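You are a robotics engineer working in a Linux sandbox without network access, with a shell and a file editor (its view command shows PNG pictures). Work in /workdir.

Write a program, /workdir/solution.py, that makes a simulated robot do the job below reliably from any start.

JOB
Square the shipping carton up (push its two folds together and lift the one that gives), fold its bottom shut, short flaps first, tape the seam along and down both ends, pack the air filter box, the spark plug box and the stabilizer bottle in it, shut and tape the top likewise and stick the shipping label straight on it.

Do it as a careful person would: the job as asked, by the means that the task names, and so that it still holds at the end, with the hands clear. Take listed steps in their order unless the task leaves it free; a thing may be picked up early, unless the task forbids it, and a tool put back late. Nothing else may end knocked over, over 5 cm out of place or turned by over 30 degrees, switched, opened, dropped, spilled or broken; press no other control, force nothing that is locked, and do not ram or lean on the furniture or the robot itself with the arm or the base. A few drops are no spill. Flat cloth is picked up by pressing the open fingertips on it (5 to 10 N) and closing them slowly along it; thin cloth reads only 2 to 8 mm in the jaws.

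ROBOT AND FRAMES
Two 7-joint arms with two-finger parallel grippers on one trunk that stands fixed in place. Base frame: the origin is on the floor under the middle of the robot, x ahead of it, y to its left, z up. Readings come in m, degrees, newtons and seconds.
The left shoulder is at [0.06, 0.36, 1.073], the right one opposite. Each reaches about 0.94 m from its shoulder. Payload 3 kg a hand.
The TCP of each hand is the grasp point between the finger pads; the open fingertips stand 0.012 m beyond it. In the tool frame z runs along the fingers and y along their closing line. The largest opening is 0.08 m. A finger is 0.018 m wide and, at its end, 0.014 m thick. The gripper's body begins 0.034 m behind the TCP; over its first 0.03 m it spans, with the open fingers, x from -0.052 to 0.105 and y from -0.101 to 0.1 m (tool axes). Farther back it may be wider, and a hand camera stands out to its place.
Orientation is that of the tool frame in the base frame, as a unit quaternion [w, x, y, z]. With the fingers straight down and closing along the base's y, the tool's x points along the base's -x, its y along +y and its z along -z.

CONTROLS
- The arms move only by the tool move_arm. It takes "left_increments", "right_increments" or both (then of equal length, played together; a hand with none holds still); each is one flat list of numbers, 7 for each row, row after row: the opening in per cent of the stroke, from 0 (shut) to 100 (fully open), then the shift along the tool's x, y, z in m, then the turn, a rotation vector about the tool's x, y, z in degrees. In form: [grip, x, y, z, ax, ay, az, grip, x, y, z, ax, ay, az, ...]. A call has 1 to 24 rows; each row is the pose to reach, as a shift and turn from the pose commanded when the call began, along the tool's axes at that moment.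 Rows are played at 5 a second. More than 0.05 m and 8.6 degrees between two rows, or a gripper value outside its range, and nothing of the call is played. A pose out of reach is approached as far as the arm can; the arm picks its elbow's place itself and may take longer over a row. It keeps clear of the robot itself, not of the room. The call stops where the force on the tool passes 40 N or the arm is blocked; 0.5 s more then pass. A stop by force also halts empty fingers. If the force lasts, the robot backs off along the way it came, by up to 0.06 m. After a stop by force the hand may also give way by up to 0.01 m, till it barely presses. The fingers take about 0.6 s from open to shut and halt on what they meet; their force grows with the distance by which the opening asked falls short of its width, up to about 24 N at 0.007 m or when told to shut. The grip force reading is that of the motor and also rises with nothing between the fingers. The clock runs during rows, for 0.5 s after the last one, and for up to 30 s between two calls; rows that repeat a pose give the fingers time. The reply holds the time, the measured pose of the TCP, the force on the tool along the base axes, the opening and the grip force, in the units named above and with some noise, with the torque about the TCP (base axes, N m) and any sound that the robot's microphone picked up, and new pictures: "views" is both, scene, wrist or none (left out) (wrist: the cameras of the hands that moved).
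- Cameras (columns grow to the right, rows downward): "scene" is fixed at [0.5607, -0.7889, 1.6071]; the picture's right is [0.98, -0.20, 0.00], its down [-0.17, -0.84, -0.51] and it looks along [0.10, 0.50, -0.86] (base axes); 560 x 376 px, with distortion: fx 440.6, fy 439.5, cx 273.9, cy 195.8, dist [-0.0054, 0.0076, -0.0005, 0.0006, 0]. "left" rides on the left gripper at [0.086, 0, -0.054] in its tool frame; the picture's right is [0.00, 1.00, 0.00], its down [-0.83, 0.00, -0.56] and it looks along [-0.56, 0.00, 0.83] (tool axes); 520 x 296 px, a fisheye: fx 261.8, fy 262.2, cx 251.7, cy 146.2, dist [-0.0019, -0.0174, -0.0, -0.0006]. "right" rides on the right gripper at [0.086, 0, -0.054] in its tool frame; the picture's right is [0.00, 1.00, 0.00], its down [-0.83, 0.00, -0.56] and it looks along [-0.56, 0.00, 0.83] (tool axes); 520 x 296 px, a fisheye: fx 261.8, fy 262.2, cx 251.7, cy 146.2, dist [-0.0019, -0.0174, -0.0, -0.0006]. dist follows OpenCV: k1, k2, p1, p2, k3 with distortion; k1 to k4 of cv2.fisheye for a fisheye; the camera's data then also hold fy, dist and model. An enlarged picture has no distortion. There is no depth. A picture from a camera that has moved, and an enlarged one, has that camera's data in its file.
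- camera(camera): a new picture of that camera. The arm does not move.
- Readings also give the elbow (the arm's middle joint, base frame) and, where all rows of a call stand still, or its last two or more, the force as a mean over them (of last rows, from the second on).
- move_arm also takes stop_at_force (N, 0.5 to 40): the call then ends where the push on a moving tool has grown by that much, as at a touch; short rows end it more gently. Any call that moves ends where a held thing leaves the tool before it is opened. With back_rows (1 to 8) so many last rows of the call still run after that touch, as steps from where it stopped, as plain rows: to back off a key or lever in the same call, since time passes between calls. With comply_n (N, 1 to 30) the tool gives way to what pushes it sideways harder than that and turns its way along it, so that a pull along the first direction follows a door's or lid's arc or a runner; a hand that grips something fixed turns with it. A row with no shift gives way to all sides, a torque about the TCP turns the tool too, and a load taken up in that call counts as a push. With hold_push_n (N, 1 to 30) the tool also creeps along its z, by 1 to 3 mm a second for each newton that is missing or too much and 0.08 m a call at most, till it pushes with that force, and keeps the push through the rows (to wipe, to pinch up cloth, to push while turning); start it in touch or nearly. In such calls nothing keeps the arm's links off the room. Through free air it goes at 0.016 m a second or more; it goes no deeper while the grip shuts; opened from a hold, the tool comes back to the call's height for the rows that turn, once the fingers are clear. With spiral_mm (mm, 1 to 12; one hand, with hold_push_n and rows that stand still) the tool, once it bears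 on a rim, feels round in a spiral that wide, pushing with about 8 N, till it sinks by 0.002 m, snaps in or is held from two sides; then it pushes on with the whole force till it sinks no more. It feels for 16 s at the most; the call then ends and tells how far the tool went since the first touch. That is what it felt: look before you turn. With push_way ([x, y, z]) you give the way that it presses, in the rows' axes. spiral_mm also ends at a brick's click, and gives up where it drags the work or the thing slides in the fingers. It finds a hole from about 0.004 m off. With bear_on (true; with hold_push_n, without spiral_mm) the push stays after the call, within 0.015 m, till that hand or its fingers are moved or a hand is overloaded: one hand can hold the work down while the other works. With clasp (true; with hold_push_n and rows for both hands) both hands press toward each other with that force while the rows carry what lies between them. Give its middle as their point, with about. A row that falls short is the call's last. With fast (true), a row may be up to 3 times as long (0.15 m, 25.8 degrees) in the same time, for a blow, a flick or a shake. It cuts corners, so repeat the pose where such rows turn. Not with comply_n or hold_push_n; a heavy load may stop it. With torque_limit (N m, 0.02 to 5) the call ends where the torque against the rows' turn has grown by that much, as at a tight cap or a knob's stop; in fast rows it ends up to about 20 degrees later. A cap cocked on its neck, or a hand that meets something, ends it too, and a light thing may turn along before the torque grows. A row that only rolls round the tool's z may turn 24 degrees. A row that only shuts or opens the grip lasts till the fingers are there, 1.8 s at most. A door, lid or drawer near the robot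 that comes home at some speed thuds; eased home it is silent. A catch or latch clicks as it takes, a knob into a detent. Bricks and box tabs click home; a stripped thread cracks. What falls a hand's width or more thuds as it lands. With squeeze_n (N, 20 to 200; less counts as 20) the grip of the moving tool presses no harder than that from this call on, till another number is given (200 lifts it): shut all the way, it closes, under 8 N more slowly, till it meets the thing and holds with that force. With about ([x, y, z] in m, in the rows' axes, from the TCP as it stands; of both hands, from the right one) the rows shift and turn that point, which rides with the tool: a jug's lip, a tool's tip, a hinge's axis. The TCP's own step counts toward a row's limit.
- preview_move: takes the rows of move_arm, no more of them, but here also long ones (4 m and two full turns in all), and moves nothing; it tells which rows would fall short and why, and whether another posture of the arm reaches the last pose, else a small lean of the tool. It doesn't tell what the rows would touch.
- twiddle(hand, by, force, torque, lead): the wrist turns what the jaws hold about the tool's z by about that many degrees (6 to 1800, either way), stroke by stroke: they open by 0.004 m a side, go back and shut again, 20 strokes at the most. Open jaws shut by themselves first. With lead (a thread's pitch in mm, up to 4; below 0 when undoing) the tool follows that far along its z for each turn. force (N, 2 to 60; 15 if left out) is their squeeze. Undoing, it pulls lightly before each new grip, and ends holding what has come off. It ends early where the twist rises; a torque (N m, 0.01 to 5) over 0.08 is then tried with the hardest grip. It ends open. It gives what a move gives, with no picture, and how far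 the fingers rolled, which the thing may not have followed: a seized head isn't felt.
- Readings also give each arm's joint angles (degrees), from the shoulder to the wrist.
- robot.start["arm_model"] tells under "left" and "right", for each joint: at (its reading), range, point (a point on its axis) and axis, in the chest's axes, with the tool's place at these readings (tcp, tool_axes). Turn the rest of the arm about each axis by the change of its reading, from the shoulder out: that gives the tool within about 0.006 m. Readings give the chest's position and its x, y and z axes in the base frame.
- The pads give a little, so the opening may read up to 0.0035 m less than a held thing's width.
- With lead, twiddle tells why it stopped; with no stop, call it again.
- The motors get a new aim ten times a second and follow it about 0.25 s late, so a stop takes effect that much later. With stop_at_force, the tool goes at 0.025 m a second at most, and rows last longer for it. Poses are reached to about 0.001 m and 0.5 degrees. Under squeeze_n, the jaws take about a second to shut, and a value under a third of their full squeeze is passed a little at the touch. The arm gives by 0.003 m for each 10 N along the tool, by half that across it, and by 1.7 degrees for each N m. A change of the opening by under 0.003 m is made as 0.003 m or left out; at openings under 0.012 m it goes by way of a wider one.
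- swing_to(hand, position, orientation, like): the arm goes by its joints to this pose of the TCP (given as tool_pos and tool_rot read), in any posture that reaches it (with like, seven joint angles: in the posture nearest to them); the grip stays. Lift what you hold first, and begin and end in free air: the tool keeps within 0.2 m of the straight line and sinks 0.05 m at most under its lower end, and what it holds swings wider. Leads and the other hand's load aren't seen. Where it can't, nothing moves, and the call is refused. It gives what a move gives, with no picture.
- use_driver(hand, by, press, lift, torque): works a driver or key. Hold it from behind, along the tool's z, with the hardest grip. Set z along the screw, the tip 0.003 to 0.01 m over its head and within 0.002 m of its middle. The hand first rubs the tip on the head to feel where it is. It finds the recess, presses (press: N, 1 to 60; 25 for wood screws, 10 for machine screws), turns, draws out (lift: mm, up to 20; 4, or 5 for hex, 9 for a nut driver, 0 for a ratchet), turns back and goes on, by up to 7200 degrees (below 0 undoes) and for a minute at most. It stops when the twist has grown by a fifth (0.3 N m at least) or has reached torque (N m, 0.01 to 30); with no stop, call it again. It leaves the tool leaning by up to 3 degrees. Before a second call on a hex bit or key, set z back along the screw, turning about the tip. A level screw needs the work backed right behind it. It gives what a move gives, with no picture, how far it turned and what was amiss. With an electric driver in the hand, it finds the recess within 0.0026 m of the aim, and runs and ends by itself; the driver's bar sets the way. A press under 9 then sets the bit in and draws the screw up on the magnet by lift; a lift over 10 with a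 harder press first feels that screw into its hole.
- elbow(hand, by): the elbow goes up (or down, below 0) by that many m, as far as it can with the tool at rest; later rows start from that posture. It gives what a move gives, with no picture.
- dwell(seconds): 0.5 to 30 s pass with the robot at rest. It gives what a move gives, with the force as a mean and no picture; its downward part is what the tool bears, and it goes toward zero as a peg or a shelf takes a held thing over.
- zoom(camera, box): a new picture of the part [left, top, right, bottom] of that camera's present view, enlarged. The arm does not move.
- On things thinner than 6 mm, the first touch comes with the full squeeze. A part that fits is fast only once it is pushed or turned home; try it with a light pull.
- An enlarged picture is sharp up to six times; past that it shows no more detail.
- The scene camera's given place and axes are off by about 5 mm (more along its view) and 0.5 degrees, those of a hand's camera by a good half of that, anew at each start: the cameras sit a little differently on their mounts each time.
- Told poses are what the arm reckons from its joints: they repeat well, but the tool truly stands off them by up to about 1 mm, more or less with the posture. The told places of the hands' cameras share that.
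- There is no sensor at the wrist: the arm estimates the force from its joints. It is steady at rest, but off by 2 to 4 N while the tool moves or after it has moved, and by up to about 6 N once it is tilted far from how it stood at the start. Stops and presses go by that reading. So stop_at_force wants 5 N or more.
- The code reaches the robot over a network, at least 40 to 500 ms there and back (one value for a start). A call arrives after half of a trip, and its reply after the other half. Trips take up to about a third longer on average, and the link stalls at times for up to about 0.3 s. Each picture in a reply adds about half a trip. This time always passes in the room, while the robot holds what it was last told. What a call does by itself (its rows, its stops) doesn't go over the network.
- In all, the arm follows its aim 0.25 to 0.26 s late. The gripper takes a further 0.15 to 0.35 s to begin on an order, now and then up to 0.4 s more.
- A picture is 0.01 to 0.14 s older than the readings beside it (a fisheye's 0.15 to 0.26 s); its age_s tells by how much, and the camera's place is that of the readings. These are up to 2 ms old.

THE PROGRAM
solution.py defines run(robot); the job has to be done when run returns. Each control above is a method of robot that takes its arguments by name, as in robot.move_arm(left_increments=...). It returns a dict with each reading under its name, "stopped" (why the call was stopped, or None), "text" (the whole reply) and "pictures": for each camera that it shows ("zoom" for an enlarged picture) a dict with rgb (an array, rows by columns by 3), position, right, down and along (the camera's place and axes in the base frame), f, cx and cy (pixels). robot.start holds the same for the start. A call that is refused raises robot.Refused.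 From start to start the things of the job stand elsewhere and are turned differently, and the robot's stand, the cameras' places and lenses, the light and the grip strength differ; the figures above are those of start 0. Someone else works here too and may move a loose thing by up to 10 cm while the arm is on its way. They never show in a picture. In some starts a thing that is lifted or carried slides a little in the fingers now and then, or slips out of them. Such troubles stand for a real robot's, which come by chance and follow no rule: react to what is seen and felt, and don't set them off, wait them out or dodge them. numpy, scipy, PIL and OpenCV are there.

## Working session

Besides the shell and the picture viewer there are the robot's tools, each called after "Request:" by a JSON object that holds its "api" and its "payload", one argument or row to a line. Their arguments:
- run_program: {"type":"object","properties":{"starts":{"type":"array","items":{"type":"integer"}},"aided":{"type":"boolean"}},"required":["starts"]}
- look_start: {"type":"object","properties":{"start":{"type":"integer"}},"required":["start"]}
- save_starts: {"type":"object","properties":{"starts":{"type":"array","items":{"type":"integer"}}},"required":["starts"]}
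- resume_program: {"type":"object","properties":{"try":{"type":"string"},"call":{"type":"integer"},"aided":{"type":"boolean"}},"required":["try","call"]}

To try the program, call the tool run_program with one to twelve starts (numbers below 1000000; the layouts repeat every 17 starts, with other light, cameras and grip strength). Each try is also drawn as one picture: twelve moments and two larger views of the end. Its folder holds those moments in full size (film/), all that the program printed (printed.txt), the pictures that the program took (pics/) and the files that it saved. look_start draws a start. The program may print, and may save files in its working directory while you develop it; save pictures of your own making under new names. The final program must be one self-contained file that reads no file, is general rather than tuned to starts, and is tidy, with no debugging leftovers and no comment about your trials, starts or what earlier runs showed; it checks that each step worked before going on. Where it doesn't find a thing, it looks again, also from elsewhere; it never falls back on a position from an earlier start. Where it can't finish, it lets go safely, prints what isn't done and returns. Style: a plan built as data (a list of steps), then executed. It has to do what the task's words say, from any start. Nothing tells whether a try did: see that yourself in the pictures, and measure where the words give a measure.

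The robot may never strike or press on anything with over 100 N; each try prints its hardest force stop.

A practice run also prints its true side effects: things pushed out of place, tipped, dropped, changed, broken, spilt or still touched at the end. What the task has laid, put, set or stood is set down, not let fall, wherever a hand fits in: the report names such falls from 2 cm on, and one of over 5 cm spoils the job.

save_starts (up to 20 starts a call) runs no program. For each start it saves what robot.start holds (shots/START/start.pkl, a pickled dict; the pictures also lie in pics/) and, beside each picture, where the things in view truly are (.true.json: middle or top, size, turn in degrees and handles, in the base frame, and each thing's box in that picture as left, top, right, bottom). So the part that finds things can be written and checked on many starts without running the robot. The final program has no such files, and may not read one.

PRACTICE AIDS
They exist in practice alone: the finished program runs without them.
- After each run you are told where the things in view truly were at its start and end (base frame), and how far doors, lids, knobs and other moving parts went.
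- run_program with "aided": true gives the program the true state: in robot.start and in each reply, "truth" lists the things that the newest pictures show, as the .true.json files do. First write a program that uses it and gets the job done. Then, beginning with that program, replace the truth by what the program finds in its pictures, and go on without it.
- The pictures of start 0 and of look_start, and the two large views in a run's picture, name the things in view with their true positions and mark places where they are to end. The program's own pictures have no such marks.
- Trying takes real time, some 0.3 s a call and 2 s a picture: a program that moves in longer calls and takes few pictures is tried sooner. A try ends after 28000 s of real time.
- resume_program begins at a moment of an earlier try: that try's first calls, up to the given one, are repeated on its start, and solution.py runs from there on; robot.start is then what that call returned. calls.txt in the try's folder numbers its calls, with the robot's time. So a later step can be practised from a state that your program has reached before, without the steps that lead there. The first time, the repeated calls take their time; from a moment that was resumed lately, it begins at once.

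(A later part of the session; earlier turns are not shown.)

View /workdir/runs/084_start16/film.png

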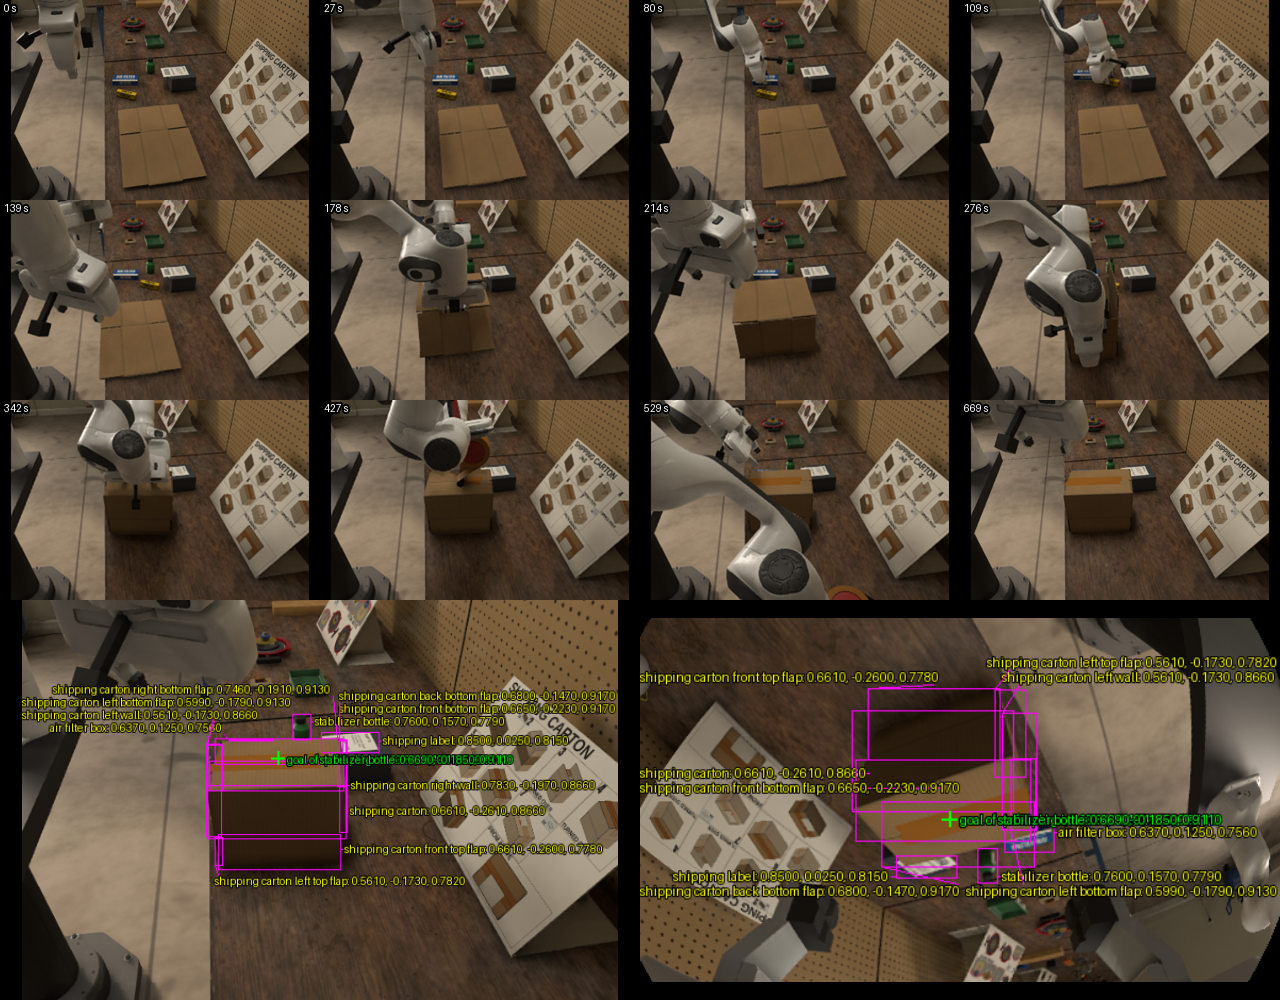

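```bash
cd /workdir && awk '/^\[ *19[9]|^\[ *2[01][0-9]/' runs/084_start16/log.txt | cut -c1-230 | head -40; sed -n '200,219p' runs/084_start16/trace.txt | cut -c1-200
```

```text
[199 526s]    taken gap 22.1 41.6
[202 538s]    ** heard: thud
[202 538s]    STOP stopped in row 8 (right hand): the held thing left the tool; the commanded pose is now the measured one [array([ 2., -1., -2.]), array([-2., -1.,  3.])]
[202 538s]    TROUBLE the right arm stopped short (stopped in row 8 (right hand): the held thing left the tool; the commanded pose is now the measured one)
[202 538s]    recover
[212 582s]    sought  tape gun c[ 0.6714 -0.7196  0.767 ] yaw79
[216 616s]    look [0.64] 0.64 1 c[ 0.6706 -0.1858  0.8665] a[ 0.99 -0.12  0.  ] yaw-6.9 u[0. 0. 1.] skew87 fl[84. 86. 74. 76.] ERR[-1.7 -0.8  0.5] max3.2 tyaw-6.0 tilt90 bbf=90 btf=1 bw=93 fbf=90 ftf=1 lbf=90 ltf=-0 lw=87 rbf=90 
[216 616s]    take right tape gun
[217 622s]    STOP stopped in row 17 (right hand): the force on the tool passed its limit at 87 N (the readings are from after the stop); the commanded pose is now the measured one [array([ 1., -1., -2.]), array([-1., -1.,  3.])]
[217 622s]    TROUBLE the right arm stopped short (stopped in row 17 (right hand): the force on the tool passed its limit at 87 N (the readings are from after the stop); the commanded pose is now the measured one)
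[217 622s]    recover
200 529.3 move | l [ 0.6011 -0.1804  1.0199] F[ 2 -2 -3] g80.1/0 q[ 40  31   9  91 -46  38  72] | r [ 0.7063 -0.6754  0.8326] F[-2  0 -2] g22.1/42 q[-25  43  -2  96  23  30 -58]
201 534.2 move | l [ 0.6015 -0.1811  0.9333] F[1 0 6] g35.9/0 q[ 42  38   5  92 -52  32  80] | r [ 0.706  -0.6755  0.8328] F[-2 -1 -2] g22.1/42 q[-25  43  -2  96  23  30 -58]
202 537.6 move | l [ 0.6015 -0.1808  0.9335] F[ 2 -1 -2] g35.9/0 q[ 42  38   5  92 -52  32  80] | r [ 0.6722 -0.658   1.0782] F[-2 -1  3] g0.0/31 q[-24  16  -5 100  16  52 -50]
203 539.7 move | l [ 0.6015 -0.1808  0.9337] F[ 0 -1 -2] g55.9/0 q[ 42  38   5  92 -52  32  80] | r [ 0.6721 -0.658   1.078 ] F[-2 -1  3] g0.0/31 q[-24  16  -5 100  16  52 -50]
204 542.2 move | l [ 0.5787 -0.1781  1.0056] F[ 2 -1 -1] g55.9/0 q[ 42  29   8  96 -47  36  75] | r [ 0.6721 -0.658   1.078 ] F[-1 -1  3] g0.0/31 q[-24  16  -5 100  16  52 -50]
205 545.8 move | l [ 0.5787 -0.1781  1.0055] F[0 0 0] g55.9/0 q[ 42  29   8  96 -47  36  76] | r [ 0.6226 -0.5385  1.0282] F[-1  0  2] g79.6/0 q[ -8   9  -9 114   0  55  30]
206 545.8 came | l [ 0.5787 -0.1781  1.0055] F[0 0 0] g55.9/0 q[ 42  29   8  96 -47  36  76] | r [ 0.6226 -0.5385  1.0282] F[-1  0  2] g79.6/0 q[ -8   9  -9 114   0  55  30]
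207 549.3 move | l [ 0.5787 -0.1781  1.0055] F[ 2 -2  0] g55.9/0 q[ 42  29   8  96 -47  36  76] | r [ 0.5801 -0.6388  1.0286] F[-1 -1  1] g79.6/0 q[-18   9 -11 114   3  55 -32]
208 549.3 came | l [ 0.5787 -0.1781  1.0055] F[ 2 -2  0] g55.9/0 q[ 42  29   8  96 -47  36  76] | r [ 0.5801 -0.6388  1.0286] F[-1 -1  1] g79.6/0 q[-18   9 -11 114   3  55 -32]
209 578.9 move | l [ 0.5787 -0.1781  1.0055] F[ 0 -1 -1] g55.9/0 q[ 42  29   8  96 -47  36  76] | r [ 0.6094 -0.6103  1.0283] F[-1  0  2] g79.6/0 q[-12  11 -13 111   2  56  29]
210 578.9 came | l [ 0.5787 -0.1781  1.0055] F[ 0 -1 -1] g55.9/0 q[ 42  29   8  96 -47  36  76] | r [ 0.6094 -0.6103  1.0283] F[-1  0  2] g79.6/0 q[-12  11 -13 111   2  56  29]
211 582.4 move | l [ 0.5787 -0.1781  1.0054] F[ 0 -1  0] g55.9/0 q[ 42  29   8  96 -47  36  76] | r [ 0.5553 -0.7055  1.0281] F[ 0 -1  2] g79.6/0 q[-22  11 -13 111   4  56 -33]
212 582.4 came | l [ 0.5787 -0.1781  1.0054] F[ 0 -1  0] g55.9/0 q[ 42  29   8  96 -47  36  76] | r [ 0.5553 -0.7055  1.0281] F[ 0 -1  2] g79.6/0 q[-22  11 -13 111   4  56 -33]
213 612.5 move | l [0.5454 0.0283 1.1646] F[ 0 -2  0] g80.1/0 q[ 14  -2  19 110   7  62 -30] | r [ 0.5551 -0.7053  1.0283] F[ 0 -1  3] g79.6/0 q[-22  11 -13 111   4  56 -33]
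214 616.0 move | l [0.5455 0.0283 1.1646] F[ 1 -2  1] g80.1/0 q[ 14  -2  19 110   7  61 -30] | r [ 0.5451 -0.4045  1.1647] F[0 1 1] g79.6/0 q[ -7 -16  -2 124  12  68 -73]
215 616.0 came | l [0.5455 0.0283 1.1646] F[ 1 -2  1] g80.1/0 q[ 14  -2  19 110   7  61 -30] | r [ 0.5451 -0.4045  1.1647] F[0 1 1] g79.6/0 q[ -7 -16  -2 124  12  68 -73]
216 616.0 came | l [0.5455 0.0283 1.1646] F[ 1 -2  1] g80.1/0 q[ 14  -2  19 110   7  61 -30] | r [ 0.5451 -0.4045  1.1647] F[0 1 1] g79.6/0 q[ -7 -16  -2 124  12  68 -73]
217 621.8 move | l [0.5456 0.0289 1.1642] F[ 1 -1 -2] g80.1/0 q[ 14  -2  19 110   7  61 -30] | r [ 0.6279 -0.8404  0.868 ] F[-1 -1  3] g55.6/0 q[ -31   49  -13   75   11   57 -124]
218 624.0 move | l [0.5453 0.0285 1.1644] F[ 2 -2 -1] g80.1/0 q[ 14  -2  19 110   7  61 -30] | r [ 0.6287 -0.8404  0.868 ] F[-1  2  3] g75.7/0 q[ -31   50  -12   75   12   57 -124]
219 626.5 move | l [0.5453 0.0285 1.1644] F[ 1 -1 -1] g80.1/0 q[ 14  -2  19 110   7  61 -30] | r [ 0.6288 -0.8402  0.9481] F[-1  4 -1] g75.7/0 q[ -32   44  -13   73   10   65 -123]
```

```bash
cd /workdir && cat src/c_arm.py
```

```text
# ---------------------------------------------------------------- the arms

class Arm:
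    """Kinematics of one arm, to foresee whether it can follow a path."""

    def __init__(self, start, hand):
        model = start["arm_model"][hand]
        chest = np.array(start["chest position"])
        self.zero = np.array(model["at"], float)
        self.low, self.high = np.array(model["range"], float).T
        self.points = np.array(model["point"]) + chest
        self.axes = np.array([unit(a) for a in model["axis"]])
        self.tcp = np.array(model["tcp"]) + chest
        self.tool = np.array(model["tool_axes"]).T
        self.shoulder = self.points[1]

    def forward(self, q):
        R, t, points, axes = np.eye(3), np.zeros(3), [], []
        for p, a, turn in zip(self.points, self.axes, np.radians(q - self.zero)):
            points.append(R @ p + t)
            axes.append(R @ a)
            R = R @ from_vector(a * turn)
            t = points[-1] - R @ p
        return R @ self.tcp + t, R @ self.tool, np.array(points), np.array(axes)

    def solve(self, pose, q, rounds=20):
        """Joint angles for a pose, reached from q, and how far they miss it."""
        middle, half = (self.high + self.low) / 2, (self.high - self.low) / 2
        for i in range(rounds + 1):
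            p, R, points, axes = self.forward(q)
            miss = np.r_[pose.p - p, 0.3 * cv2.Rodrigues(pose.R @ R.T)[0].ravel()]
            if i == rounds or (i > 2 and miss @ miss < 1e-7):
                return q, np.linalg.norm(miss)
            J = np.vstack([np.cross(axes, p - points).T, 0.3 * axes.T])
            u = (q - middle) / half
            weighted = J.T / (1 + (25 * np.maximum(np.abs(u) - 0.8, 0)) ** 2)[:, None]
            solver = weighted @ np.linalg.inv(J @ weighted + 1e-4 * np.eye(6))
            away = -0.15 * u ** 7
            step = solver @ (miss - J @ away) + away
            step *= min(1, 0.25 / (np.abs(step).max() + 1e-9))
            q = np.clip(q + np.degrees(step), self.low + 1, self.high - 1)

    def stretch(self, places, directions):
        """The least distance from shoulder to wrist with the tool at these places, pointing these ways."""
        way = self.shoulder - places + 0.21 * directions
        along = (way * directions).sum(-1)
        return np.hypot(np.sqrt((way ** 2).sum(-1) - along ** 2) - 0.088, along)

    def room(self, q):
        """Degrees left to the nearest joint limit or to the outstretched elbow."""
        return min((q - self.low).min(), (self.high - q).min(), q[3] - 35)

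    def follow(self, poses, q):
        """The postures along a path, or None where the arm would fall short."""
        postures = []
        for pose in poses:
            q, miss = self.solve(pose, q)
            if miss > 0.002:
                return None
            postures.append(q)
        return postures

    def postures(self, pose):
        """Some different ways to stand at a pose, with the elbow up."""
        found = []
        azimuth = bearing(pose.p - self.shoulder)
        for swivel, roll in itertools.product((0, 50, -50), (-150, -45, 60)):
            seed = np.array([azimuth - swivel, 45, swivel, 100, 0, 70, roll], float)
            q, miss = self.solve(pose, seed, 60)
            if miss < 0.002 and all(np.abs(q - other).max() > 15 for other in found):
                found.append(q)
        return found

    def plain_posture(self, pose):
        """The posture for a pose with the elbow straight up."""
        q = np.array([bearing(pose.p - self.shoulder), 20, 0, 110, 0, 60, -45])
        for _ in range(4):
            q, _ = self.solve(pose, q * [1, 1, 0, 1, 1, 1, 1], 30)
        return q

    def links(self, q):
        """Centres of balls of 6 cm radius that stand for the forearm and the wrist."""
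        p, R, points, _ = self.forward(q)
        return np.vstack([np.linspace(points[3], points[5], 5), p - 0.2 * R[:, 2]])


def slab(front, back, pitch):
    """Points on the skin between two rectangles, each (x0, x1, y0, y1, z)."""
    points = []
    layers = int(abs(back[4] - front[4]) / pitch) + 2
    for k, (x0, x1, y0, y1, z) in enumerate(np.linspace(front, back, layers)):
        xs = np.linspace(x0, x1, int((x1 - x0) / pitch) + 2)
        ys = np.linspace(y0, y1, int((y1 - y0) / pitch) + 2)
        points += [(x, y, z) for x in xs for y in ys
                   if k in (0, layers - 1) or x in (x0, x1) or y in (y0, y1)]
    return np.array(points)


NOTHING = np.zeros((0, 3))
CAMERA = np.array([0.086, 0, -0.054])
FINGERTIP = np.array([0.009, 0, 0.0123])
FINGER = np.vstack([
    slab((-.009, .009, 0, .014, .0123), (-.009, .009, 0, .014, -.006), 0.01),
    slab((-.009, .009, .008, .014, -.006), (-.0105, .0105, .012, .026, -.024), 0.01),
    slab((-.0105, .0105, .012, .026, -.03), (-.0105, .0105, .012, .026, -.034), 0.02)])
HOUSING = np.vstack([
    slab((-.016, .016, -.096, .096, -.034), (-.021, .021, -.102, .102, -.05), 0.017),
    slab((-.021, .021, -.102, .102, -.062), (-.027, .027, -.1, .1, -.12), 0.02),
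    slab((-.052, -.028, -.022, .022, -.042), (-.052, -.028, -.022, .022, -.085), 0.02),
    slab((-.013, .013, -.013, .013, .013), (-.013, .013, -.013, .013, -.013), 0.015)
    @ rot(Y, -34).T + [.093, 0, -.065],
    np.linspace([.03, 0, -.092], [.08, 0, -.07], 5),
    [0.047 * heading(a) - h * Z for a in range(0, 360, 30) for h in (.125, .145, .17)]])


def half_gap(grip):
    return grip * 0.0004


def grip_for(gap):
    return float(np.clip(gap / 0.0008, 0, 100))


def fingers(grip):
    finger = FINGER + half_gap(grip) * Y
    return np.vstack([finger, finger * [1, -1, 1]])


def placed(points, pose):
    return points @ pose.R.T + pose.p


def hand_shape(grip):
    return np.vstack([HOUSING, fingers(grip)])


def clearance(points, boxes):
    """The least distance of the points from the boxes."""
    points = np.reshape(points, (-1, 3))
    return min([distance_to(box, points).min() for box in boxes], default=1.0)


def between(a, b, step, turn):
    """How many rows it takes from one pose to the next."""
    rows = max(np.linalg.norm(b.p - a.p) / step, angle_between(a.R, b.R) / turn)
    return max(1, int(np.ceil(rows - 1e-3)))


def interpolate(a, b, rows):
    turn = to_vector(a.R.T @ b.R)
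    return [Pose(a.p + (b.p - a.p) * f, a.R @ from_vector(turn * f), b.grip)
            for f in np.arange(1, rows + 1) / rows]


def densify(path, step=0.04, turn=10):
    dense = list(path[:1])
    for a, b in zip(path, path[1:]):
        dense += interpolate(a, b, between(a, b, step, turn))
    return dense


def tilt_and_twist(R):
    """A tool frame as a tilt out of the plumb (a rotation vector) and a twist about it."""
    axis = np.cross(-Z, R[:, 2])
    tilt = axis / (np.linalg.norm(axis) + 1e-12) * np.arccos(np.clip(-R[2, 2], -1, 1))
    return tilt, bearing(from_vector(-tilt) @ R[:, 0])


def glide(a, b, long_way):
    """Poses from a to b with the fingers kept downward, twisting the short or the long way."""
    (tilt0, twist0), (tilt1, twist1) = tilt_and_twist(a.R), tilt_and_twist(b.R)
    twist = wrap(twist1 - twist0)
    if long_way:
        twist -= 360 * np.sign(twist)
    turn = np.hypot(twist, np.degrees(np.linalg.norm(tilt1 - tilt0)))
    rows = int(max(np.linalg.norm(b.p - a.p) / 0.04, turn / 7.5)) + 1
    return [Pose(a.p + (b.p - a.p) * f,
                 from_vector(tilt0 + (tilt1 - tilt0) * f) @ aim(-Z, heading(twist0 + twist * f)), b.grip)
            for f in np.arange(1, rows + 1) / rows]


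class Rig:
    """The robot, moved by poses in the base frame."""

    def __init__(self, robot):
        self.robot = robot
        self.reading = dict(robot.start)
        self.arms = {hand: Arm(robot.start, hand) for hand in HANDS}
        self.told = {hand: self.pose(hand)._replace(grip=grip_for(self.gap(hand))) for hand in HANDS}
        self.load = dict.fromkeys(HANDS, NOTHING)
        self.heard = ""

    def call(self, control, **arguments):
        try:
            reply = getattr(self.robot, control)(**arguments)
        except self.robot.Refused as refusal:
            raise Trouble(f"{control} was refused: {refusal}") from None
        self.reading.update(reply)
        self.heard += "".join(line for line in reply["text"].splitlines() if line.startswith("heard"))
        return reply

    def listen(self):
        """What was heard since the last time of asking."""
        heard, self.heard = self.heard, ""
        return heard

    def pose(self, hand):
        w, x, y, z = self.reading[hand + "_tool_rot"]
        return Pose(np.array(self.reading[hand + "_tool_pos"]), Rotation.from_quat([x, y, z, w]).as_matrix())

    def force(self, hand):
        return np.array(self.reading[hand + "_ft_force"])

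    def gap(self, hand):
        return self.reading[hand + "_finger_gap"]

    def joints(self, hand):
        return np.array(self.reading[hand + "_joint angles"], float)

    def miss(self, hand):
        """How far the tool stands from where it was told to, in m and in degrees."""
        told, pose = self.told[hand], self.pose(hand)
        return np.linalg.norm(pose.p - told.p), angle_between(pose.R, told.R)

    def settle(self, hand):
        self.told[hand] = self.pose(hand)._replace(grip=self.told[hand].grip)

    def dwell(self, seconds):
        self.call("dwell", seconds=seconds)

    def play(self, rows, **options):
        """Play rows of poses; True where a touch that was asked for ended them."""
        count = len(next(iter(rows.values())))
        size = -(-count // -(-count // 24))
        for first in range(0, count, size):
            arguments = {}
            for hand, poses in rows.items():
                p, R, _ = self.told[hand]
                arguments[hand + "_increments"] = [
                    float(v) for row in poses[first:first + size]
                    for v in (row.grip, *R.T @ (row.p - p), *np.degrees(to_vector(R.T @ row.R)))]
            stopped = self.call("move_arm", views="none", **arguments, **options)["stopped"]
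            short = []
            for hand, poses in rows.items():
                self.told[hand] = poses[first:first + size][-1]
                distance, angle = self.miss(hand)
                if stopped or distance > 0.03 or angle > 8:
                    self.settle(hand)
                    short.append(hand)
                if stopped and f"{hand} hand): the held thing left" in stopped:
                    self.load[hand] = NOTHING
            if stopped and "stop_at_force" in options:
                return True
            require(not short, f"the {' and '.join(short)} arm stopped short ({stopped or 'out of reach'})")
        return False

    def move(self, left=None, right=None, step=0.018, turn=8, hold=1, **options):
        """Move one hand or both in step through waypoints, at so many m and degrees a row."""
        paths = {hand: [path] if isinstance(path, Pose) else list(path)
                 for hand, path in zip(HANDS, (left, right)) if path is not None}
        rows = {hand: [self.told[hand]] for hand in paths}
        for i in range(max(map(len, paths.values()))):
            goals = {hand: path[min(i, len(path) - 1)] for hand, path in paths.items()}
            count = max(between(rows[hand][-1], goal, step, turn) for hand, goal in goals.items())
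            for hand, goal in goals.items():
                last = rows[hand][-1]
                rows[hand] += interpolate(last, goal if goal.grip is not None else gripping(goal, last.grip), count)
        return self.play({hand: r[1:] + r[-1:] * hold for hand, r in rows.items()}, **options)

    def set_grip(self, hand, grip, **options):
        self.move(**{hand: gripping(self.told[hand], grip)}, hold=5, **options)

    def outline(self, hand, pose):
        return placed(np.vstack([hand_shape(pose.grip), self.load[hand]]), pose)

    def other_hand(self, hand):
        """Boxes round the other hand and its wrist."""
        p, R, _ = self.told[OTHER[hand]]
        return [Box(p - 0.06 * R[:, 2], R, np.array([0.05, 0.12, 0.09])),
                Box(p - 0.07 * R[:, 2] + 0.06 * R[:, 0], R, np.array([0.07, 0.035, 0.05])),
                Box(p - 0.22 * R[:, 2], R, np.array([0.08, 0.08, 0.08]))]

    def ease(self, hand, poses, q, boxes):
        """Degrees of room that the arm keeps along poses; negative if it cannot follow them."""
        arm = self.arms[hand]
        postures = arm.follow(poses, q)
        if postures is None:
            return -1
        links = np.vstack([arm.links(q) for q in postures[::2]])
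        if min(clearance(links, boxes), links[:, 2].min() - TABLE) < 0.055:
            return -1
        return min(arm.room(q) for q in postures[len(postures) // 8:])

    def best_ease(self, hand, path, boxes=()):
        """The room that the arm keeps along a path if it starts in its best posture for it."""
        return max((self.ease(hand, densify(path, 0.06, 20), q, boxes) for q in self.arms[hand].postures(path[0])),
                   default=-1)

    def routes(self, hand, goal, boxes):
        """Free ways to a goal, up, across and down: the lowest for either sense of twist."""
        here = self.told[hand]
        boxes = boxes + self.other_hand(hand)
        ends = min(clearance(self.outline(hand, gripping(pose, goal.grip)), boxes) for pose in (here, goal))
        floor = TABLE + (0.085 if np.linalg.norm((goal.p - here.p)[:2]) > 0.05 else 0.01)
        for long_way in (False, True):
            for z in np.arange(min(here.p[2], goal.p[2]), 1.22, 0.03):
                a, b = (Pose(at_height(pose.p, max(z, pose.p[2])), pose.R, goal.grip) for pose in (here, goal))
                across = glide(a, b, long_way)
                points = np.vstack([self.outline(hand, pose) for pose in [a] + across])
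                if clearance(points, boxes) > min(0.025, ends - 0.002) and points[:, 2].min() > floor:
                    yield [gripping(a, here.grip)] + across + [goal]
                    break

    def travel(self, hand, goal, boxes, then=()):
        """Go to a goal clear of the boxes, in a posture in which the arm can go on through `then`."""
        goal = goal if goal.grip is not None else gripping(goal, self.told[hand].grip)
        after = densify([goal, *then])
        outline = self.outline(hand, goal)
        require(min(clearance(outline, boxes), outline[:, 2].min() - TABLE) > 0,
                f"there is no room for the {hand} hand at {np.round(goal.p, 2)}")
        routes = list(self.routes(hand, goal, boxes))
        best, room = None, 0
        for route in routes:
            ease = self.ease(hand, densify([self.told[hand]] + route) + after, self.joints(hand), boxes)
            if ease > room + 4 * (best is not None):
                best, room = route, ease
            if room > 12:
                break
        if room < 6:
            best = self.swing(hand, goal, after, boxes, room) or best
        require(best, f"the {hand} arm finds no way to {np.round(goal.p, 2)}")
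        near = shifted(goal, min(0.14, best[-2].p[2] - goal.p[2]) * Z)
        self.move(**{hand: best[:-1] + densify([near, goal], 0.02)}, step=0.045, turn=8.4)
        distance, angle = self.miss(hand)
        if distance > 0.002 or angle > 0.8:
            self.settle(hand)
            self.move(**{hand: goal})
            require(self.miss(hand)[0] < 0.005, f"the {hand} arm does not reach {np.round(goal.p, 2)}")

    def swing(self, hand, goal, after, boxes, to_beat):
        """Change to a better posture high over the table; gives the way from there to the goal."""
        here, arm = self.told[hand], self.arms[hand]
        inward = unit(at_height(arm.shoulder - goal.p, 0))
        high = Pose(at_height(goal.p + 0.08 * inward, max(1.1, goal.p[2])), goal.R, goal.grip)
        rest = [high, goal._replace(p=at_height(goal.p, max(1.0, goal.p[2]))), goal]
        options = sorted((self.ease(hand, densify(rest) + after, q, boxes), q.tolist()) for q in arm.postures(high))
        postures = [q for room, q in options[::-1] if room > to_beat + 2]
        if postures:
            inward = unit(at_height(arm.shoulder - here.p, 0))
            self.move(**{hand: [here._replace(p=at_height(here.p, max(1.0, here.p[2]))),
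                                here._replace(p=at_height(here.p + 0.05 * inward, max(1.1, here.p[2])))]}, step=0.04)
            require(any(self.swing_to(hand, high, q) for q in postures), f"the {hand} arm cannot change its posture")
        return rest if postures else None

    def swing_to(self, hand, pose, posture):
        """Whether the arm could go to a pose by its joints."""
        x, y, z, w = map(float, Rotation.from_matrix(pose.R).as_quat())
        with contextlib.suppress(Trouble):
            self.call("swing_to", hand=hand, position=pose.p.tolist(), orientation=[w, x, y, z], like=list(map(float, posture)))
            self.settle(hand)
            return True
        return False

    def straighten(self, hand):
        """With the hand high over the table, bring an elbow that has wandered aside back up."""
        if abs(self.joints(hand)[2]) > 50:
            self.swing_to(hand, self.told[hand], self.arms[hand].plain_posture(self.told[hand]))
```

```bash
cd /workdir && cat dev/rv.py && python3 dev/rv.py 084_start16 1 206 208 210 212
```

```text
exec(open('/workdir/dev/per.py').read())
def rviews(run):
    out=[]
    for r in recs(run):
        if r['tag']=='pic':
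            p,R,g=r['told'][r['hand']]; o=Pose(*r['told'][OTHER[r['hand']]]); G.told[OTHER[r['hand']]]=o
            v=View(r['pic'],Pose(p,R,grip_for(r['gap'])),r['mount'],G.other_hand(r['hand'])); v.hand=r['hand']; v.n=r['n']; v.T=tr(r['truth']); v.r=r
            v.K=Carton(**r['carton']) if r['carton'] else None; v.things={k:Thing(k,*x) for k,x in r['things'].items()}; out.append(v)
    return out
def rv(run,*ns):
    V={v.n:v for v in rviews(run)}; return [V[n] for n in ns]
if __name__=='__main__' and len(sys.argv)>1 and sys.argv[0].endswith('rv.py'):
    R=[r for r in recs(sys.argv[1]) if r['tag']=='pic']
    if len(sys.argv)==2: print([(r['n'],r['hand'][0]) for r in R])
    else:
        k=float(sys.argv[2]); ims=[cv2.resize(np.asarray(r['pic']['rgb'],np.uint8),None,fx=k,fy=k,interpolation=cv2.INTER_CUBIC) for r in R if str(r['n']) in sys.argv[3:]]
        sheet(ims,min(len(ims),max(1,int(1600/(520*k)))))
```

View /workdir/v/a.png

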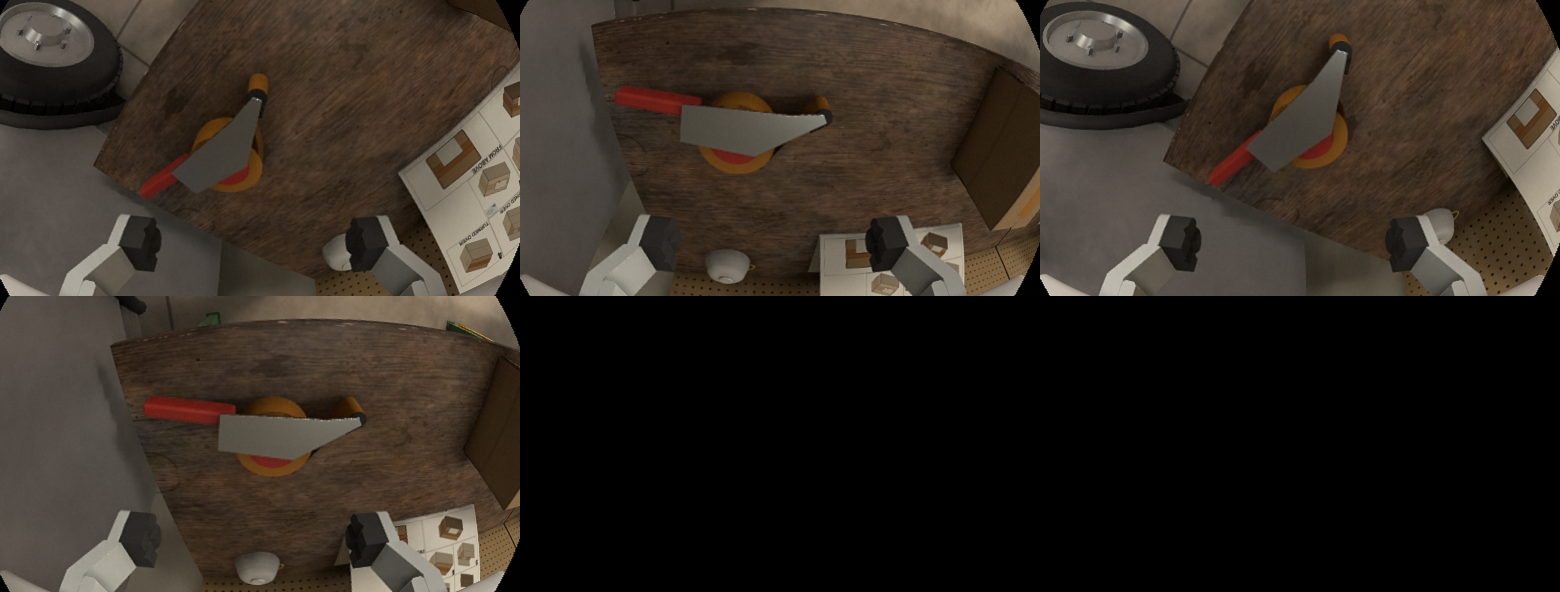

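```bash
cd /workdir && cat src/f_sight.py && cat src/g_things.py
```

```text
# ---------------------------------------------------------------- seeing

OPPONENTS = np.array([[1 / 3, 1 / 3, 1 / 3], [1.2, -1.2, 0], [0.5, 0.5, -1]], np.float32)
CHANCE = 0.3


def edge_filter(degrees):
    """A kernel that gives the slope across a line of this direction."""
    x, y = np.meshgrid(np.arange(-6, 7), np.arange(-6, 7))
    c, s = cos_sin(degrees)
    along, across = x * c + y * s, y * c - x * s
    kernel = across * np.exp(-(along / 2.8) ** 2 / 2 - across ** 2 / 2)
    return (kernel / (kernel * across).sum()).astype(np.float32)


def telling(slope, usual):
    """From 0 to 1: how far a slope of colour stands out from the usual one."""
    return slope ** 2 / (slope ** 2 + usual ** 2)


@functools.lru_cache(maxsize=None)
def edge_samples(half, is_round, spacing):
    """Points on a solid's edges: place, direction, the two faces' normals, and 1 on a smooth side."""
    half, rows = np.array(half), []

    def line(middle, axis, one, other, smooth):
        count = int(2 * (half @ axis) / spacing + 0.4)
        for f in (np.arange(count) + 0.5) / max(count, 1) * 2 - 1:
            rows.append([*middle + f * half * axis, *axis, *one, *other, smooth])

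    if is_round:
        for turn in range(0, 360, 10):
            line(half * heading(turn), Z, heading(turn - 5) / half, heading(turn + 5) / half, 1)
        for turn, end in itertools.product(np.arange(0, 360, np.degrees(spacing / half[0])), (-Z, Z)):
            rows.append([*half * (heading(turn) + end), *unit(half * heading(turn + 90)), *heading(turn) / half, *end, 0])
    else:
        for (axis, u, v), s, t in itertools.product(((X, Y, Z), (Y, Z, X), (Z, X, Y)), (-1, 1), (-1, 1)):
            line(half * (s * u + t * v), axis, s * u, t * v, 0)
    return np.array(rows)


def hidden(points, eye, solids):
    """Which of the points a solid hides from the eye."""
    blocked = np.zeros(len(points), bool)
    for solid in solids:
        start = (points - solid.c) @ solid.R
        way = (eye - solid.c) @ solid.R - start + 1e-9
        half = np.maximum(solid.half * ([0.7, 0.7, 1] if solid.round else 1) - 0.0005, 0)
        one, other = (-half - start) / way, (half - start) / way
        enter, leave = np.minimum(one, other).max(1), np.maximum(one, other).min(1)
        blocked |= (enter < leave) & (leave > 0) & (enter < 1)
    return blocked


class View:
    """A picture of a hand's fisheye camera.

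    `mount` holds how that camera is shifted and turned from where it is said to be, and
    `blockers` the solids that are known to stand in the picture.
    """

    def __init__(self, picture, hand_pose, mount, blockers=()):
        self.p = np.array(picture["position"])
        self.R = aim(picture["along"], np.array(picture["right"]))
        self.f = np.array([picture["f"], picture["fy"]])
        self.centre = np.array([picture["cx"], picture["cy"]])
        self.bend = [*picture["dist"][::-1], 1]
        self.mount, self.blockers = mount, list(blockers)
        rgb = np.asarray(picture["rgb"], np.float32)
        self.size = np.array(rgb.shape[1::-1])
        self.usable = self.unmasked(hand_pose)
        self.rgb = rgb / self.cast(rgb, hand_pose)
        self.colours = self.rgb @ OPPONENTS.T
        self.edge_maps, self.paints = self.map_edges(), {}

    def behind(self, solids):
        view = copy.copy(self)
        view.blockers = self.blockers + list(solids)
        return view

    def stand(self):
        return self.p + self.R @ self.mount[:3], self.R @ from_vector(self.mount[3:])

    def project(self, points):
        p, R = self.stand()
        x, y, z = np.moveaxis((points - p) @ R, -1, 0)
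        r = np.hypot(x, y) + 1e-9
        theta = np.minimum(np.arctan2(r, z), 1.4)
        scale = theta * np.polyval(self.bend, theta ** 2) / r
        return np.stack([x * scale, y * scale], -1) * self.f + self.centre

    def on_level(self, pixels, z):
        """Where the rays of pixels meet the level z."""
        p, R = self.stand()
        xy = (pixels - self.centre) / self.f
        theta = bent = np.linalg.norm(xy, axis=-1, keepdims=True) + 1e-9
        for _ in range(6):
            theta = bent / np.polyval(self.bend, theta ** 2)
        rays = np.concatenate([xy / bent * np.sin(theta), np.cos(theta)], -1) @ R.T
        return p + rays * (z - p[2]) / np.minimum(rays[..., 2:], -0.05)

    def patch(self, points, margin=0):
        """A mask of what the hull of some points covers."""
        mask = np.zeros(self.size[::-1], np.uint8)
        hull = cv2.convexHull(np.round(self.project(points)).astype(np.int32))
        cv2.fillConvexPoly(mask, hull, 1)
        if margin:
            cv2.polylines(mask, [hull], True, int(margin > 0), 2 * abs(margin))
        return mask > 0

    def unmasked(self, hand_pose):
        """The pixels that show the room, and not the fingers or the lens's rim."""
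        x, y = np.meshgrid(*map(np.arange, self.size))
        usable = np.hypot(x - self.centre[0], y - self.centre[1]) < 1.04 * self.f[0]
        for finger in np.split(placed(fingers(hand_pose.grip), hand_pose), 2):
            usable &= ~self.patch(finger, 11)
        usable[:2] = usable[-2:] = usable[:, :2] = usable[:, -2:] = False
        return usable

    def cast(self, rgb, hand_pose):
        """The colour that grey has in this picture, as the fingers' links show it."""
        link = slab((0, .01, .014, .024, -.012), (0, .01, .014, .024, -.028), 0.01) + half_gap(hand_pose.grip) * Y
        grey = np.median(rgb[self.patch(placed(link, hand_pose)) | self.patch(placed(link * [1, -1, 1], hand_pose))], 0)
        return np.clip((grey + 3) / (grey + 3).mean(), 0.65, 1.4)

    def lookup(self, image, pixels, *layer):
        u, v = np.moveaxis(np.clip(pixels + 0.5, 0, self.size - 1).astype(int), -1, 0)
        return image[(*layer, v, u)]

    def sees(self, points, solids=()):
        return (self.lookup(self.usable, self.project(points))
                & ~hidden(points, self.stand()[0], [*solids, *self.blockers]))

    def map_edges(self):
        """For eight directions, how near each pixel lies to an edge that runs that way."""
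        light = cv2.GaussianBlur(self.colours[..., 0], (0, 0), 3) + 10
        slopes = np.array([np.linalg.norm(cv2.filter2D(self.colours, -1, edge_filter(turn)), axis=-1) / light
                           for turn in np.arange(8) * 22.5])
        maps = telling(slopes, 0.02 + 2 * np.median(slopes)) * (slopes / (slopes.max(0) + 1e-6)) ** 2
        maps = np.array([cv2.GaussianBlur(cv2.dilate(m, np.ones((3, 3))), (0, 0), 1.5) for m in maps])
        maps[:, ~self.usable] = CHANCE
        return maps

    def outline(self, solids, spacing, only=None):
        """The solids' edges in sight: each point's solid, its place in that solid, in the room, and its direction."""
        eye, parts = self.stand()[0], []
        for i in range(len(solids)) if only is None else only:
            c, R, half, is_round = solids[i]
            rows = edge_samples(tuple(half), is_round, spacing)
            toward = (eye - c) @ R - rows[:, :3]
            one, other = ((toward * rows[:, k:k + 3]).sum(1) > 0 for k in (6, 9))
            rows = rows[np.where(rows[:, 12], one != other, one | other)]
            parts.append(np.column_stack([np.full(len(rows), i), rows[:, :3], rows[:, :3] @ R.T + c, rows[:, 3:6] @ R.T]))
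        rows = np.vstack(parts)
        rows = rows[self.sees(rows[:, 4:7], solids)]
        return rows[:, 0].astype(int), rows[:, 1:4], rows[:, 4:7], rows[:, 7:]

    def support(self, points, directions):
        """How much more than chance the picture shows edges at these points."""
        pixels = self.project(points)
        step = self.project(points + 0.002 * directions) - pixels
        layer = np.round(np.arctan2(step[..., 1], step[..., 0]) * 8 / np.pi).astype(int) % 8
        return self.lookup(self.edge_maps, pixels, layer) - CHANCE

    def nearest_edges(self, points, directions, spacing, reach):
        """The picture's edges within `reach` pixels: normals, distances along them from the origin, and weights."""
        pixels = self.project(points)
        along = self.project(points + spacing * directions) - pixels
        normals = along[:, ::-1] * [-1, 1] / (np.linalg.norm(along, axis=1, keepdims=True) + 1e-9)
        offsets = np.arange(-10.5, 10.6, 0.5)
        grid = pixels[:, None] + offsets[:, None] * normals[:, None]
        profile = np.mean([cv2.remap(self.colours, np.float32(grid + k * along[:, None]), None, cv2.INTER_LINEAR,
                                     borderMode=cv2.BORDER_REPLICATE) for k in np.linspace(-0.9, 0.9, 7)], 0)
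        slope = np.linalg.norm(profile[:, 4:] - profile[:, :-4], axis=-1) / 2 / (profile[..., :1].mean(1) + 10)
        before, peak, after, offsets = slope[:, :-2], slope[:, 1:-1], slope[:, 2:], offsets[3:-3]
        usual = 0.012 + 2.5 * np.percentile(peak, 40, axis=1, keepdims=True)
        merit = telling(peak, usual) * (peak >= before) * (peak > after) * (np.abs(offsets) <= reach)
        best = np.arange(len(points)), (merit * np.exp(-(offsets / reach) ** 2)).argmax(1)
        shift = 0.25 * (after - before)[best] / np.maximum((2 * peak - before - after)[best], 1e-6)
        return normals, (normals * pixels).sum(1) + offsets[best[1]] + np.clip(shift, -0.5, 0.5), merit[best]

    def painted(self, paint):
        """The pixels that have a colour."""
        if paint not in self.paints:
            rgb = cv2.GaussianBlur(self.rgb, (0, 0), 0.8) / np.median(self.colours[..., 0]) + 0.03
            self.paints[paint] = paint(*np.moveaxis(rgb, -1, 0)) & self.usable
        return self.paints[paint]

    def spots(self, paint, z):
        """Where blobs of a colour lie, if they lie at the height z."""
        mask = cv2.morphologyEx(np.uint8(self.painted(paint)), cv2.MORPH_CLOSE, np.ones((5, 5)))
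        _, _, stats, middles = cv2.connectedComponentsWithStats(mask)
        return list(self.on_level(middles[1:][stats[1:, cv2.CC_STAT_AREA] > 40], z))

    def stands_out(self, solids, paint):
        """How much more of a colour there is on the solids than just round them, and on how many pixels."""
        inside = np.any([self.patch(skin(solid), -1) for solid in solids], 0) & self.usable
        ring = np.any([self.patch(skin(solid), 6) & ~self.patch(skin(solid), 1) for solid in solids], 0) & ~inside
        mask = self.painted(paint)
        return mask[inside].sum() / (inside.sum() + 20) - mask[ring].sum() / ((ring & self.usable).sum() + 20), inside.sum()


def agreement(views, solids, spacing=0.006):
    """Which share of the solids' outline the pictures show, and on how many points that rests."""
    shown = [np.zeros(0)]
    for view in views:
        _, _, points, directions = view.outline(solids, spacing)
        if len(points):
            shown.append(view.nearest_edges(points, directions, spacing, 1.5)[2])
    shown = np.concatenate(shown)
    return shown.sum() / max(len(shown), 1), len(shown)


def fit(views, model, guess, spread, spacing=0.006, reaches=(7, 5, 3, 2, 2), noise=2.0):
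    """The parameters, within about `spread` of a guess, that lay the model's solids on the pictures' edges."""
    guess, spread = np.array(guess, float), np.array(spread, float)
    values = guess.copy()
    for reach in reaches:
        solids, marks = model(values), []
        for view in views:
            index, local, points, directions = view.outline(solids, spacing)
            if len(points):
                marks.append((view, index, local, *view.nearest_edges(points, directions, spacing, reach)))
        if not marks:
            break

        def misses(values):
            c, R = (np.array(part) for part in list(zip(*model(values)))[:2])
            return np.concatenate([(view.project(c[i] + np.einsum("nij,nj->ni", R[i], local)) * normals).sum(1) - wanted
                                   for view, i, local, normals, wanted, _ in marks])

        miss, merit = misses(values), np.concatenate([mark[-1] for mark in marks])
        J = np.array([(misses(values + 0.002 * nudge) - miss) / 0.002 for nudge in np.diag(spread)]).T
        step = np.zeros(len(values))
        for _ in range(4):
            weights = merit / (1 + ((miss + J @ step) / (0.35 * reach)) ** 2) / noise ** 2
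            step = -np.linalg.solve(J.T * weights @ J + np.eye(len(values)), J.T * weights @ miss + (values - guess) / spread)
        values = values + step * spread
    return values


def scan(views, solids, pivot, span, turns, count=4, pitch=0.007, spacing=0.012):
    """The likeliest shifts (within ±span) and turns about a pivot of solids that stand on the table."""
    steps = [np.arange(-(s // pitch), s // pitch + 1) * pitch for s in np.broadcast_to(span, 2)]
    places = np.array(list(itertools.product(*steps, turns)), np.float32)
    outlines = [(view, *view.outline(solids, spacing)[2:]) for view in views]
    total = sum(len(points) for _, points, _ in outlines)
    for wanted, keep in ((40, 0.04), (300, 1)):
        c, s = cos_sin(places[:, 2:])
        score = np.zeros(len(places))
        for view, points, directions in outlines:
            pick = np.random.default_rng(0).permutation(len(points))[:len(points) * wanted // max(total, 1) + 1]
            for rows in np.array_split(np.arange(len(places)), len(places) // 3000 + 1):
                turned = [np.stack(np.broadcast_arrays(c[rows] * x - s[rows] * y, s[rows] * x + c[rows] * y, z), -1)
                          for x, y, z in ((points[pick] - pivot).T, directions[pick].T)]
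                score[rows] += view.support(turned[0] + pivot + places[rows, None] * [1, 1, 0], turned[1]).sum(1)
        places = places[np.argsort(-score)[:max(200, int(keep * len(places)))]]
    radius = np.sqrt(np.mean([np.sum((skin(solid) - pivot)[:, :2] ** 2, 1) for solid in solids]))
    best = []
    while len(places) and len(best) < count:
        best.append(places[0].astype(float))
        places = places[np.linalg.norm((places - places[0]) * [1, 1, np.radians(radius)], axis=1) > 0.018]
    return best


# ---------------------------------------------------------------- the things on the table

UPRIGHT = np.eye(3)
ON_EDGE, ON_END = frame(X, Z), frame(Z, Y)
AIR_FILTER, SPARK_PLUG, BOTTLE = GOODS = "air filter box", "spark plug box", "stabilizer bottle"
GUN, FEEDER, LABEL, LEAFLET = "tape gun", "label feeder", "shipping label", "leaflet"
LEAFLET_SLOPE = blend(X, Z, 62)
FARTHEST = 0.97  # beyond this x stands the leaflet, with pictures of the things on it
RIGHTMOST = -0.84  # the table ends not far beyond this y
ROLLER = np.array([0.143, -0.053, 0.0])
LIKELY, CERTAIN = 0.7, 1.15  # likenesses of a thing to what the pictures show

# solids, of which the first `painted` have the colour; stances as (axes, height); yaws to try;
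# how far the thing's middle may lie from a spot of its colour
Kind = namedtuple("Kind", "solids painted paint stances yaws span", defaults=[0.03])


def white(r, g, b):
    return (b > 1.3) & (b > 0.78 * r)


def orange(r, g, b):
    return (b < 0.33 * r) & (g < 0.72 * r)


KINDS = {
    AIR_FILTER: Kind([block(0 * X, UPRIGHT, 0.0575, 0.027, 0.016)], 1, lambda r, g, b: b > 1.7 * r,
                     [(UPRIGHT, 0.016), (ON_EDGE, 0.027), (ON_END, 0.0575)], (0, 45, 90, 135)),
    SPARK_PLUG: Kind([block(0 * X, UPRIGHT, 0.045, 0.013, 0.013)], 1, lambda r, g, b: (b < 0.42 * g) & (g > 0.72 * r),
                     [(UPRIGHT, 0.013), (ON_END, 0.045)], (0, 45, 90, 135)),
    BOTTLE: Kind([drum(-0.015 * Z, UPRIGHT, 0.021, 0.0245), drum(0.032 * Z, UPRIGHT, 0.0125, 0.0075)], 1,
                 lambda r, g, b: (g > 1.3 * r) & (g > 1.2 * b),
                 [(UPRIGHT, 0.0395), (ON_END, 0.021)], range(0, 360, 45)),
    GUN: Kind([Box(np.array([-0.09, -0.0155, 0]), frame(Y, Z), np.array([0.012, 0.018, 0.063]), True),
               drum([0.036, 0.01, 0.0245], UPRIGHT, 0.038, 0.0005), drum([0.036, 0.01, -0.001], UPRIGHT, 0.0535, 0.025),
               drum(ROLLER, UPRIGHT, 0.0123, 0.026)], 2, lambda r, g, b: (r > 2.1 * g) & (r > 2 * b) & (b > 0.6 * g),
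              [(UPRIGHT, 0.029), (rot(Y, -3.8) @ frame(X, -Y), 0.027), (rot(Y, -6.5) @ ON_EDGE, 0.046),
               (rot(Y, -20.5) @ frame(X, -Z), 0.05)], (0, 45, -45, 90, -90, 135, -135, 180), 0.11),
    FEEDER: Kind([block(0 * X, UPRIGHT, 0.057, 0.038, 0.0002), block([0.026, 0, -0.038], UPRIGHT, 0.059, 0.06, 0.037)],
                 1, white, [(UPRIGHT, 0.075)], (-45, 0, 45)),
    LABEL: Kind([block(0 * X, UPRIGHT, 0.057, 0.038, 0.0002)], 1, white, [(UPRIGHT, 0)], (0, 45, 90, 135)),
    LEAFLET: Kind([block(0 * X, frame(LEAFLET_SLOPE, Y), 0.1485, 0.21, 0.0005)], 1, white,
                  [(UPRIGHT, 0.1485 * LEAFLET_SLOPE[2])], (0,), (0.12, 0.2))}


class Thing:
    """A rigid thing of a known kind, with its middle c and its axes M."""

    def __init__(self, name, c, M):
        self.name, self.c, self.M = name, np.array(c, float), M
        self.kind, self.pose = KINDS[name], Pose(self.c, M)

    def moved(self, dx, dy, turn):
        return Thing(self.name, self.c + [dx, dy, 0], level(turn) @ self.M)

    def solids(self):
        return [s._replace(c=self.c + self.M @ s.c, R=self.M @ s.R) for s in self.kind.solids]

    def body(self):
        return max(self.solids(), key=lambda solid: solid.half.prod())

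    def skin(self):
        return np.vstack([skin(solid) for solid in self.solids()])

    def rim(self):
        return np.vstack([rim(solid) for solid in self.solids()])

    def likeness(self, views):
        """How well the pictures bear the thing out, by its outline and its colour: about 1.4 at best."""
        solids = self.solids()
        share, count = agreement(views, solids, 0.004)
        contrast, pixels = np.array([view.stands_out(solids[:self.kind.painted], self.kind.paint) for view in views]).T
        return share * count / (count + 10) + contrast @ np.sqrt(pixels) / (np.sqrt(pixels).sum() + 1e-9)


def snapped(views, thing, spacing=0.004):
    """The thing shifted and turned a little, till it lies on the pictures' edges."""
    return thing.moved(*fit(views, lambda v: thing.moved(*v).solids(), [0, 0, 0], [0.01, 0.01, 6], spacing))


def best_of(matches):
    return max(matches, key=lambda match: match[0])


def find(name, views, places, base=TABLE):
    """The best match for a thing near any of the places, and its likeness; off the table, only in its usual stance."""
    kind, matches = KINDS[name], [(0, None)]
    stances = kind.stances if base == TABLE else kind.stances[:1]
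    size = np.ptp(Thing(name, 0 * X, UPRIGHT).skin(), axis=0).max()
    turns = np.linspace(-22.5, 22.5, int(size / 0.016) + 2)
    for (M, height), yaw, place in itertools.product(stances, kind.yaws, places):
        near = [view for view in views if view.sees(place + 0.02 * np.array([X, -X, Y, -Y])).sum() > 1]
        near = sorted(near, key=lambda view: np.linalg.norm(view.p - place))[:3]
        thing = Thing(name, at_height(place, base + height), level(yaw) @ M)
        if not near or (name == BOTTLE and M is UPRIGHT and yaw) or (name == GUN and best_of(matches)[0] > CERTAIN):
            continue
        for shift in scan(near, thing.solids(), thing.c, kind.span, turns, 1 + (size > 0.2), 0.005, size / 20):
            match = snapped(near, thing.moved(*shift))
            matches.append((match.likeness(near), match))
    return best_of(matches)


def coloured_places(name, views, base=TABLE):
    """The places within the arms' reach that show a thing's colour."""
    kind, places = KINDS[name], []
    for view in views:
        for spot in view.spots(kind.paint, base + kind.stances[0][1]):
            if 0.5 < spot[0] < FARTHEST and -0.9 < spot[1] < 0.35 and all(np.linalg.norm(spot - place) > 0.03 for place in places):
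                places.append(spot)
    return places


def table_front(views):
    """The x of the table's front edge."""
    edge = block([0.54, -0.25, TABLE], UPRIGHT, 0.0002, 0.45, 0.0002)
    return edge.c[0] + scan(views, [edge], edge.c, (0.1, 0), np.arange(-5, 5.1, 0.5), 1, 0.003)[0][0]


def flap_angle(views, carton, k):
    """The angle at which the pictures show a flap."""
    solids, scores = carton.solids(), {}
    for angle in range(-75, 103, 3):
        solids[4 + k] = carton.flap_panel(k, angle)
        scores[angle] = (sum((view.support(*view.outline(solids, 0.008, [4 + k])[2:]) - CHANCE).sum() for view in views)
                         - 0.06 * min(abs(angle - carton.flaps[k]), 50))
    return max(scores, key=scores.get)


def fitted_carton(views, carton):
    """The carton as the pictures show it, if it is nearly as given, and how well they bear it out."""
    def varied(v):
        changed = carton.moved(*v[:3]).changed(skew=carton.skew + v[3], flaps=carton.flaps + flaps_free * v[4:])
        return changed.posed(changed.c, changed.M)

    flaps_free = carton.u[2] > 0.9 and not carton.is_shut()
    for flap_spread in (6, 4) if flaps_free else (4,):
        carton = varied(fit(views, lambda v: varied(v).solids(), np.zeros(8), [0.01, 0.01, 5, 4] + [flap_spread] * 4))
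        if flap_spread == 6:
            for k in LONG + SHORT:
                if k in LONG or carton.flaps[2:].min() < 25:
                    carton = carton.folded([k], flap_angle(views, carton, k))
    share, count = agreement(views, carton.solids())
    return share * count / (count + 20), carton


def find_carton(views, guesses, span, turn):
    """The best match for the carton, in one of the guessed states and within a span and a turn of it."""
    return best_of(fitted_carton(views, guess.moved(*shift)) for guess in guesses
                   for shift in scan(views, guess.solids(), guess.c, span, np.arange(-turn, turn + 1, 2.5), 2))


def is_taped(views, carton):
    """Whether the pictures show the tape's colour all along the seam: less blue in it than in the card beside it."""
    def blueness(view, across):
        line = [carton.c + OUTER[2] * Z + along * carton.a + across * carton.n for along in np.linspace(-0.1, 0.1, 21)]
        r, _, b = view.lookup(cv2.GaussianBlur(view.rgb, (0, 0), 0.8), view.project(np.array(line))).T
        return b / (r + 1)

    return np.any([np.maximum(blueness(view, -0.01), blueness(view, 0.01))
                   < 0.75 * np.median([blueness(view, -0.05), blueness(view, 0.05)]) for view in views], 0).mean() > 0.9
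```

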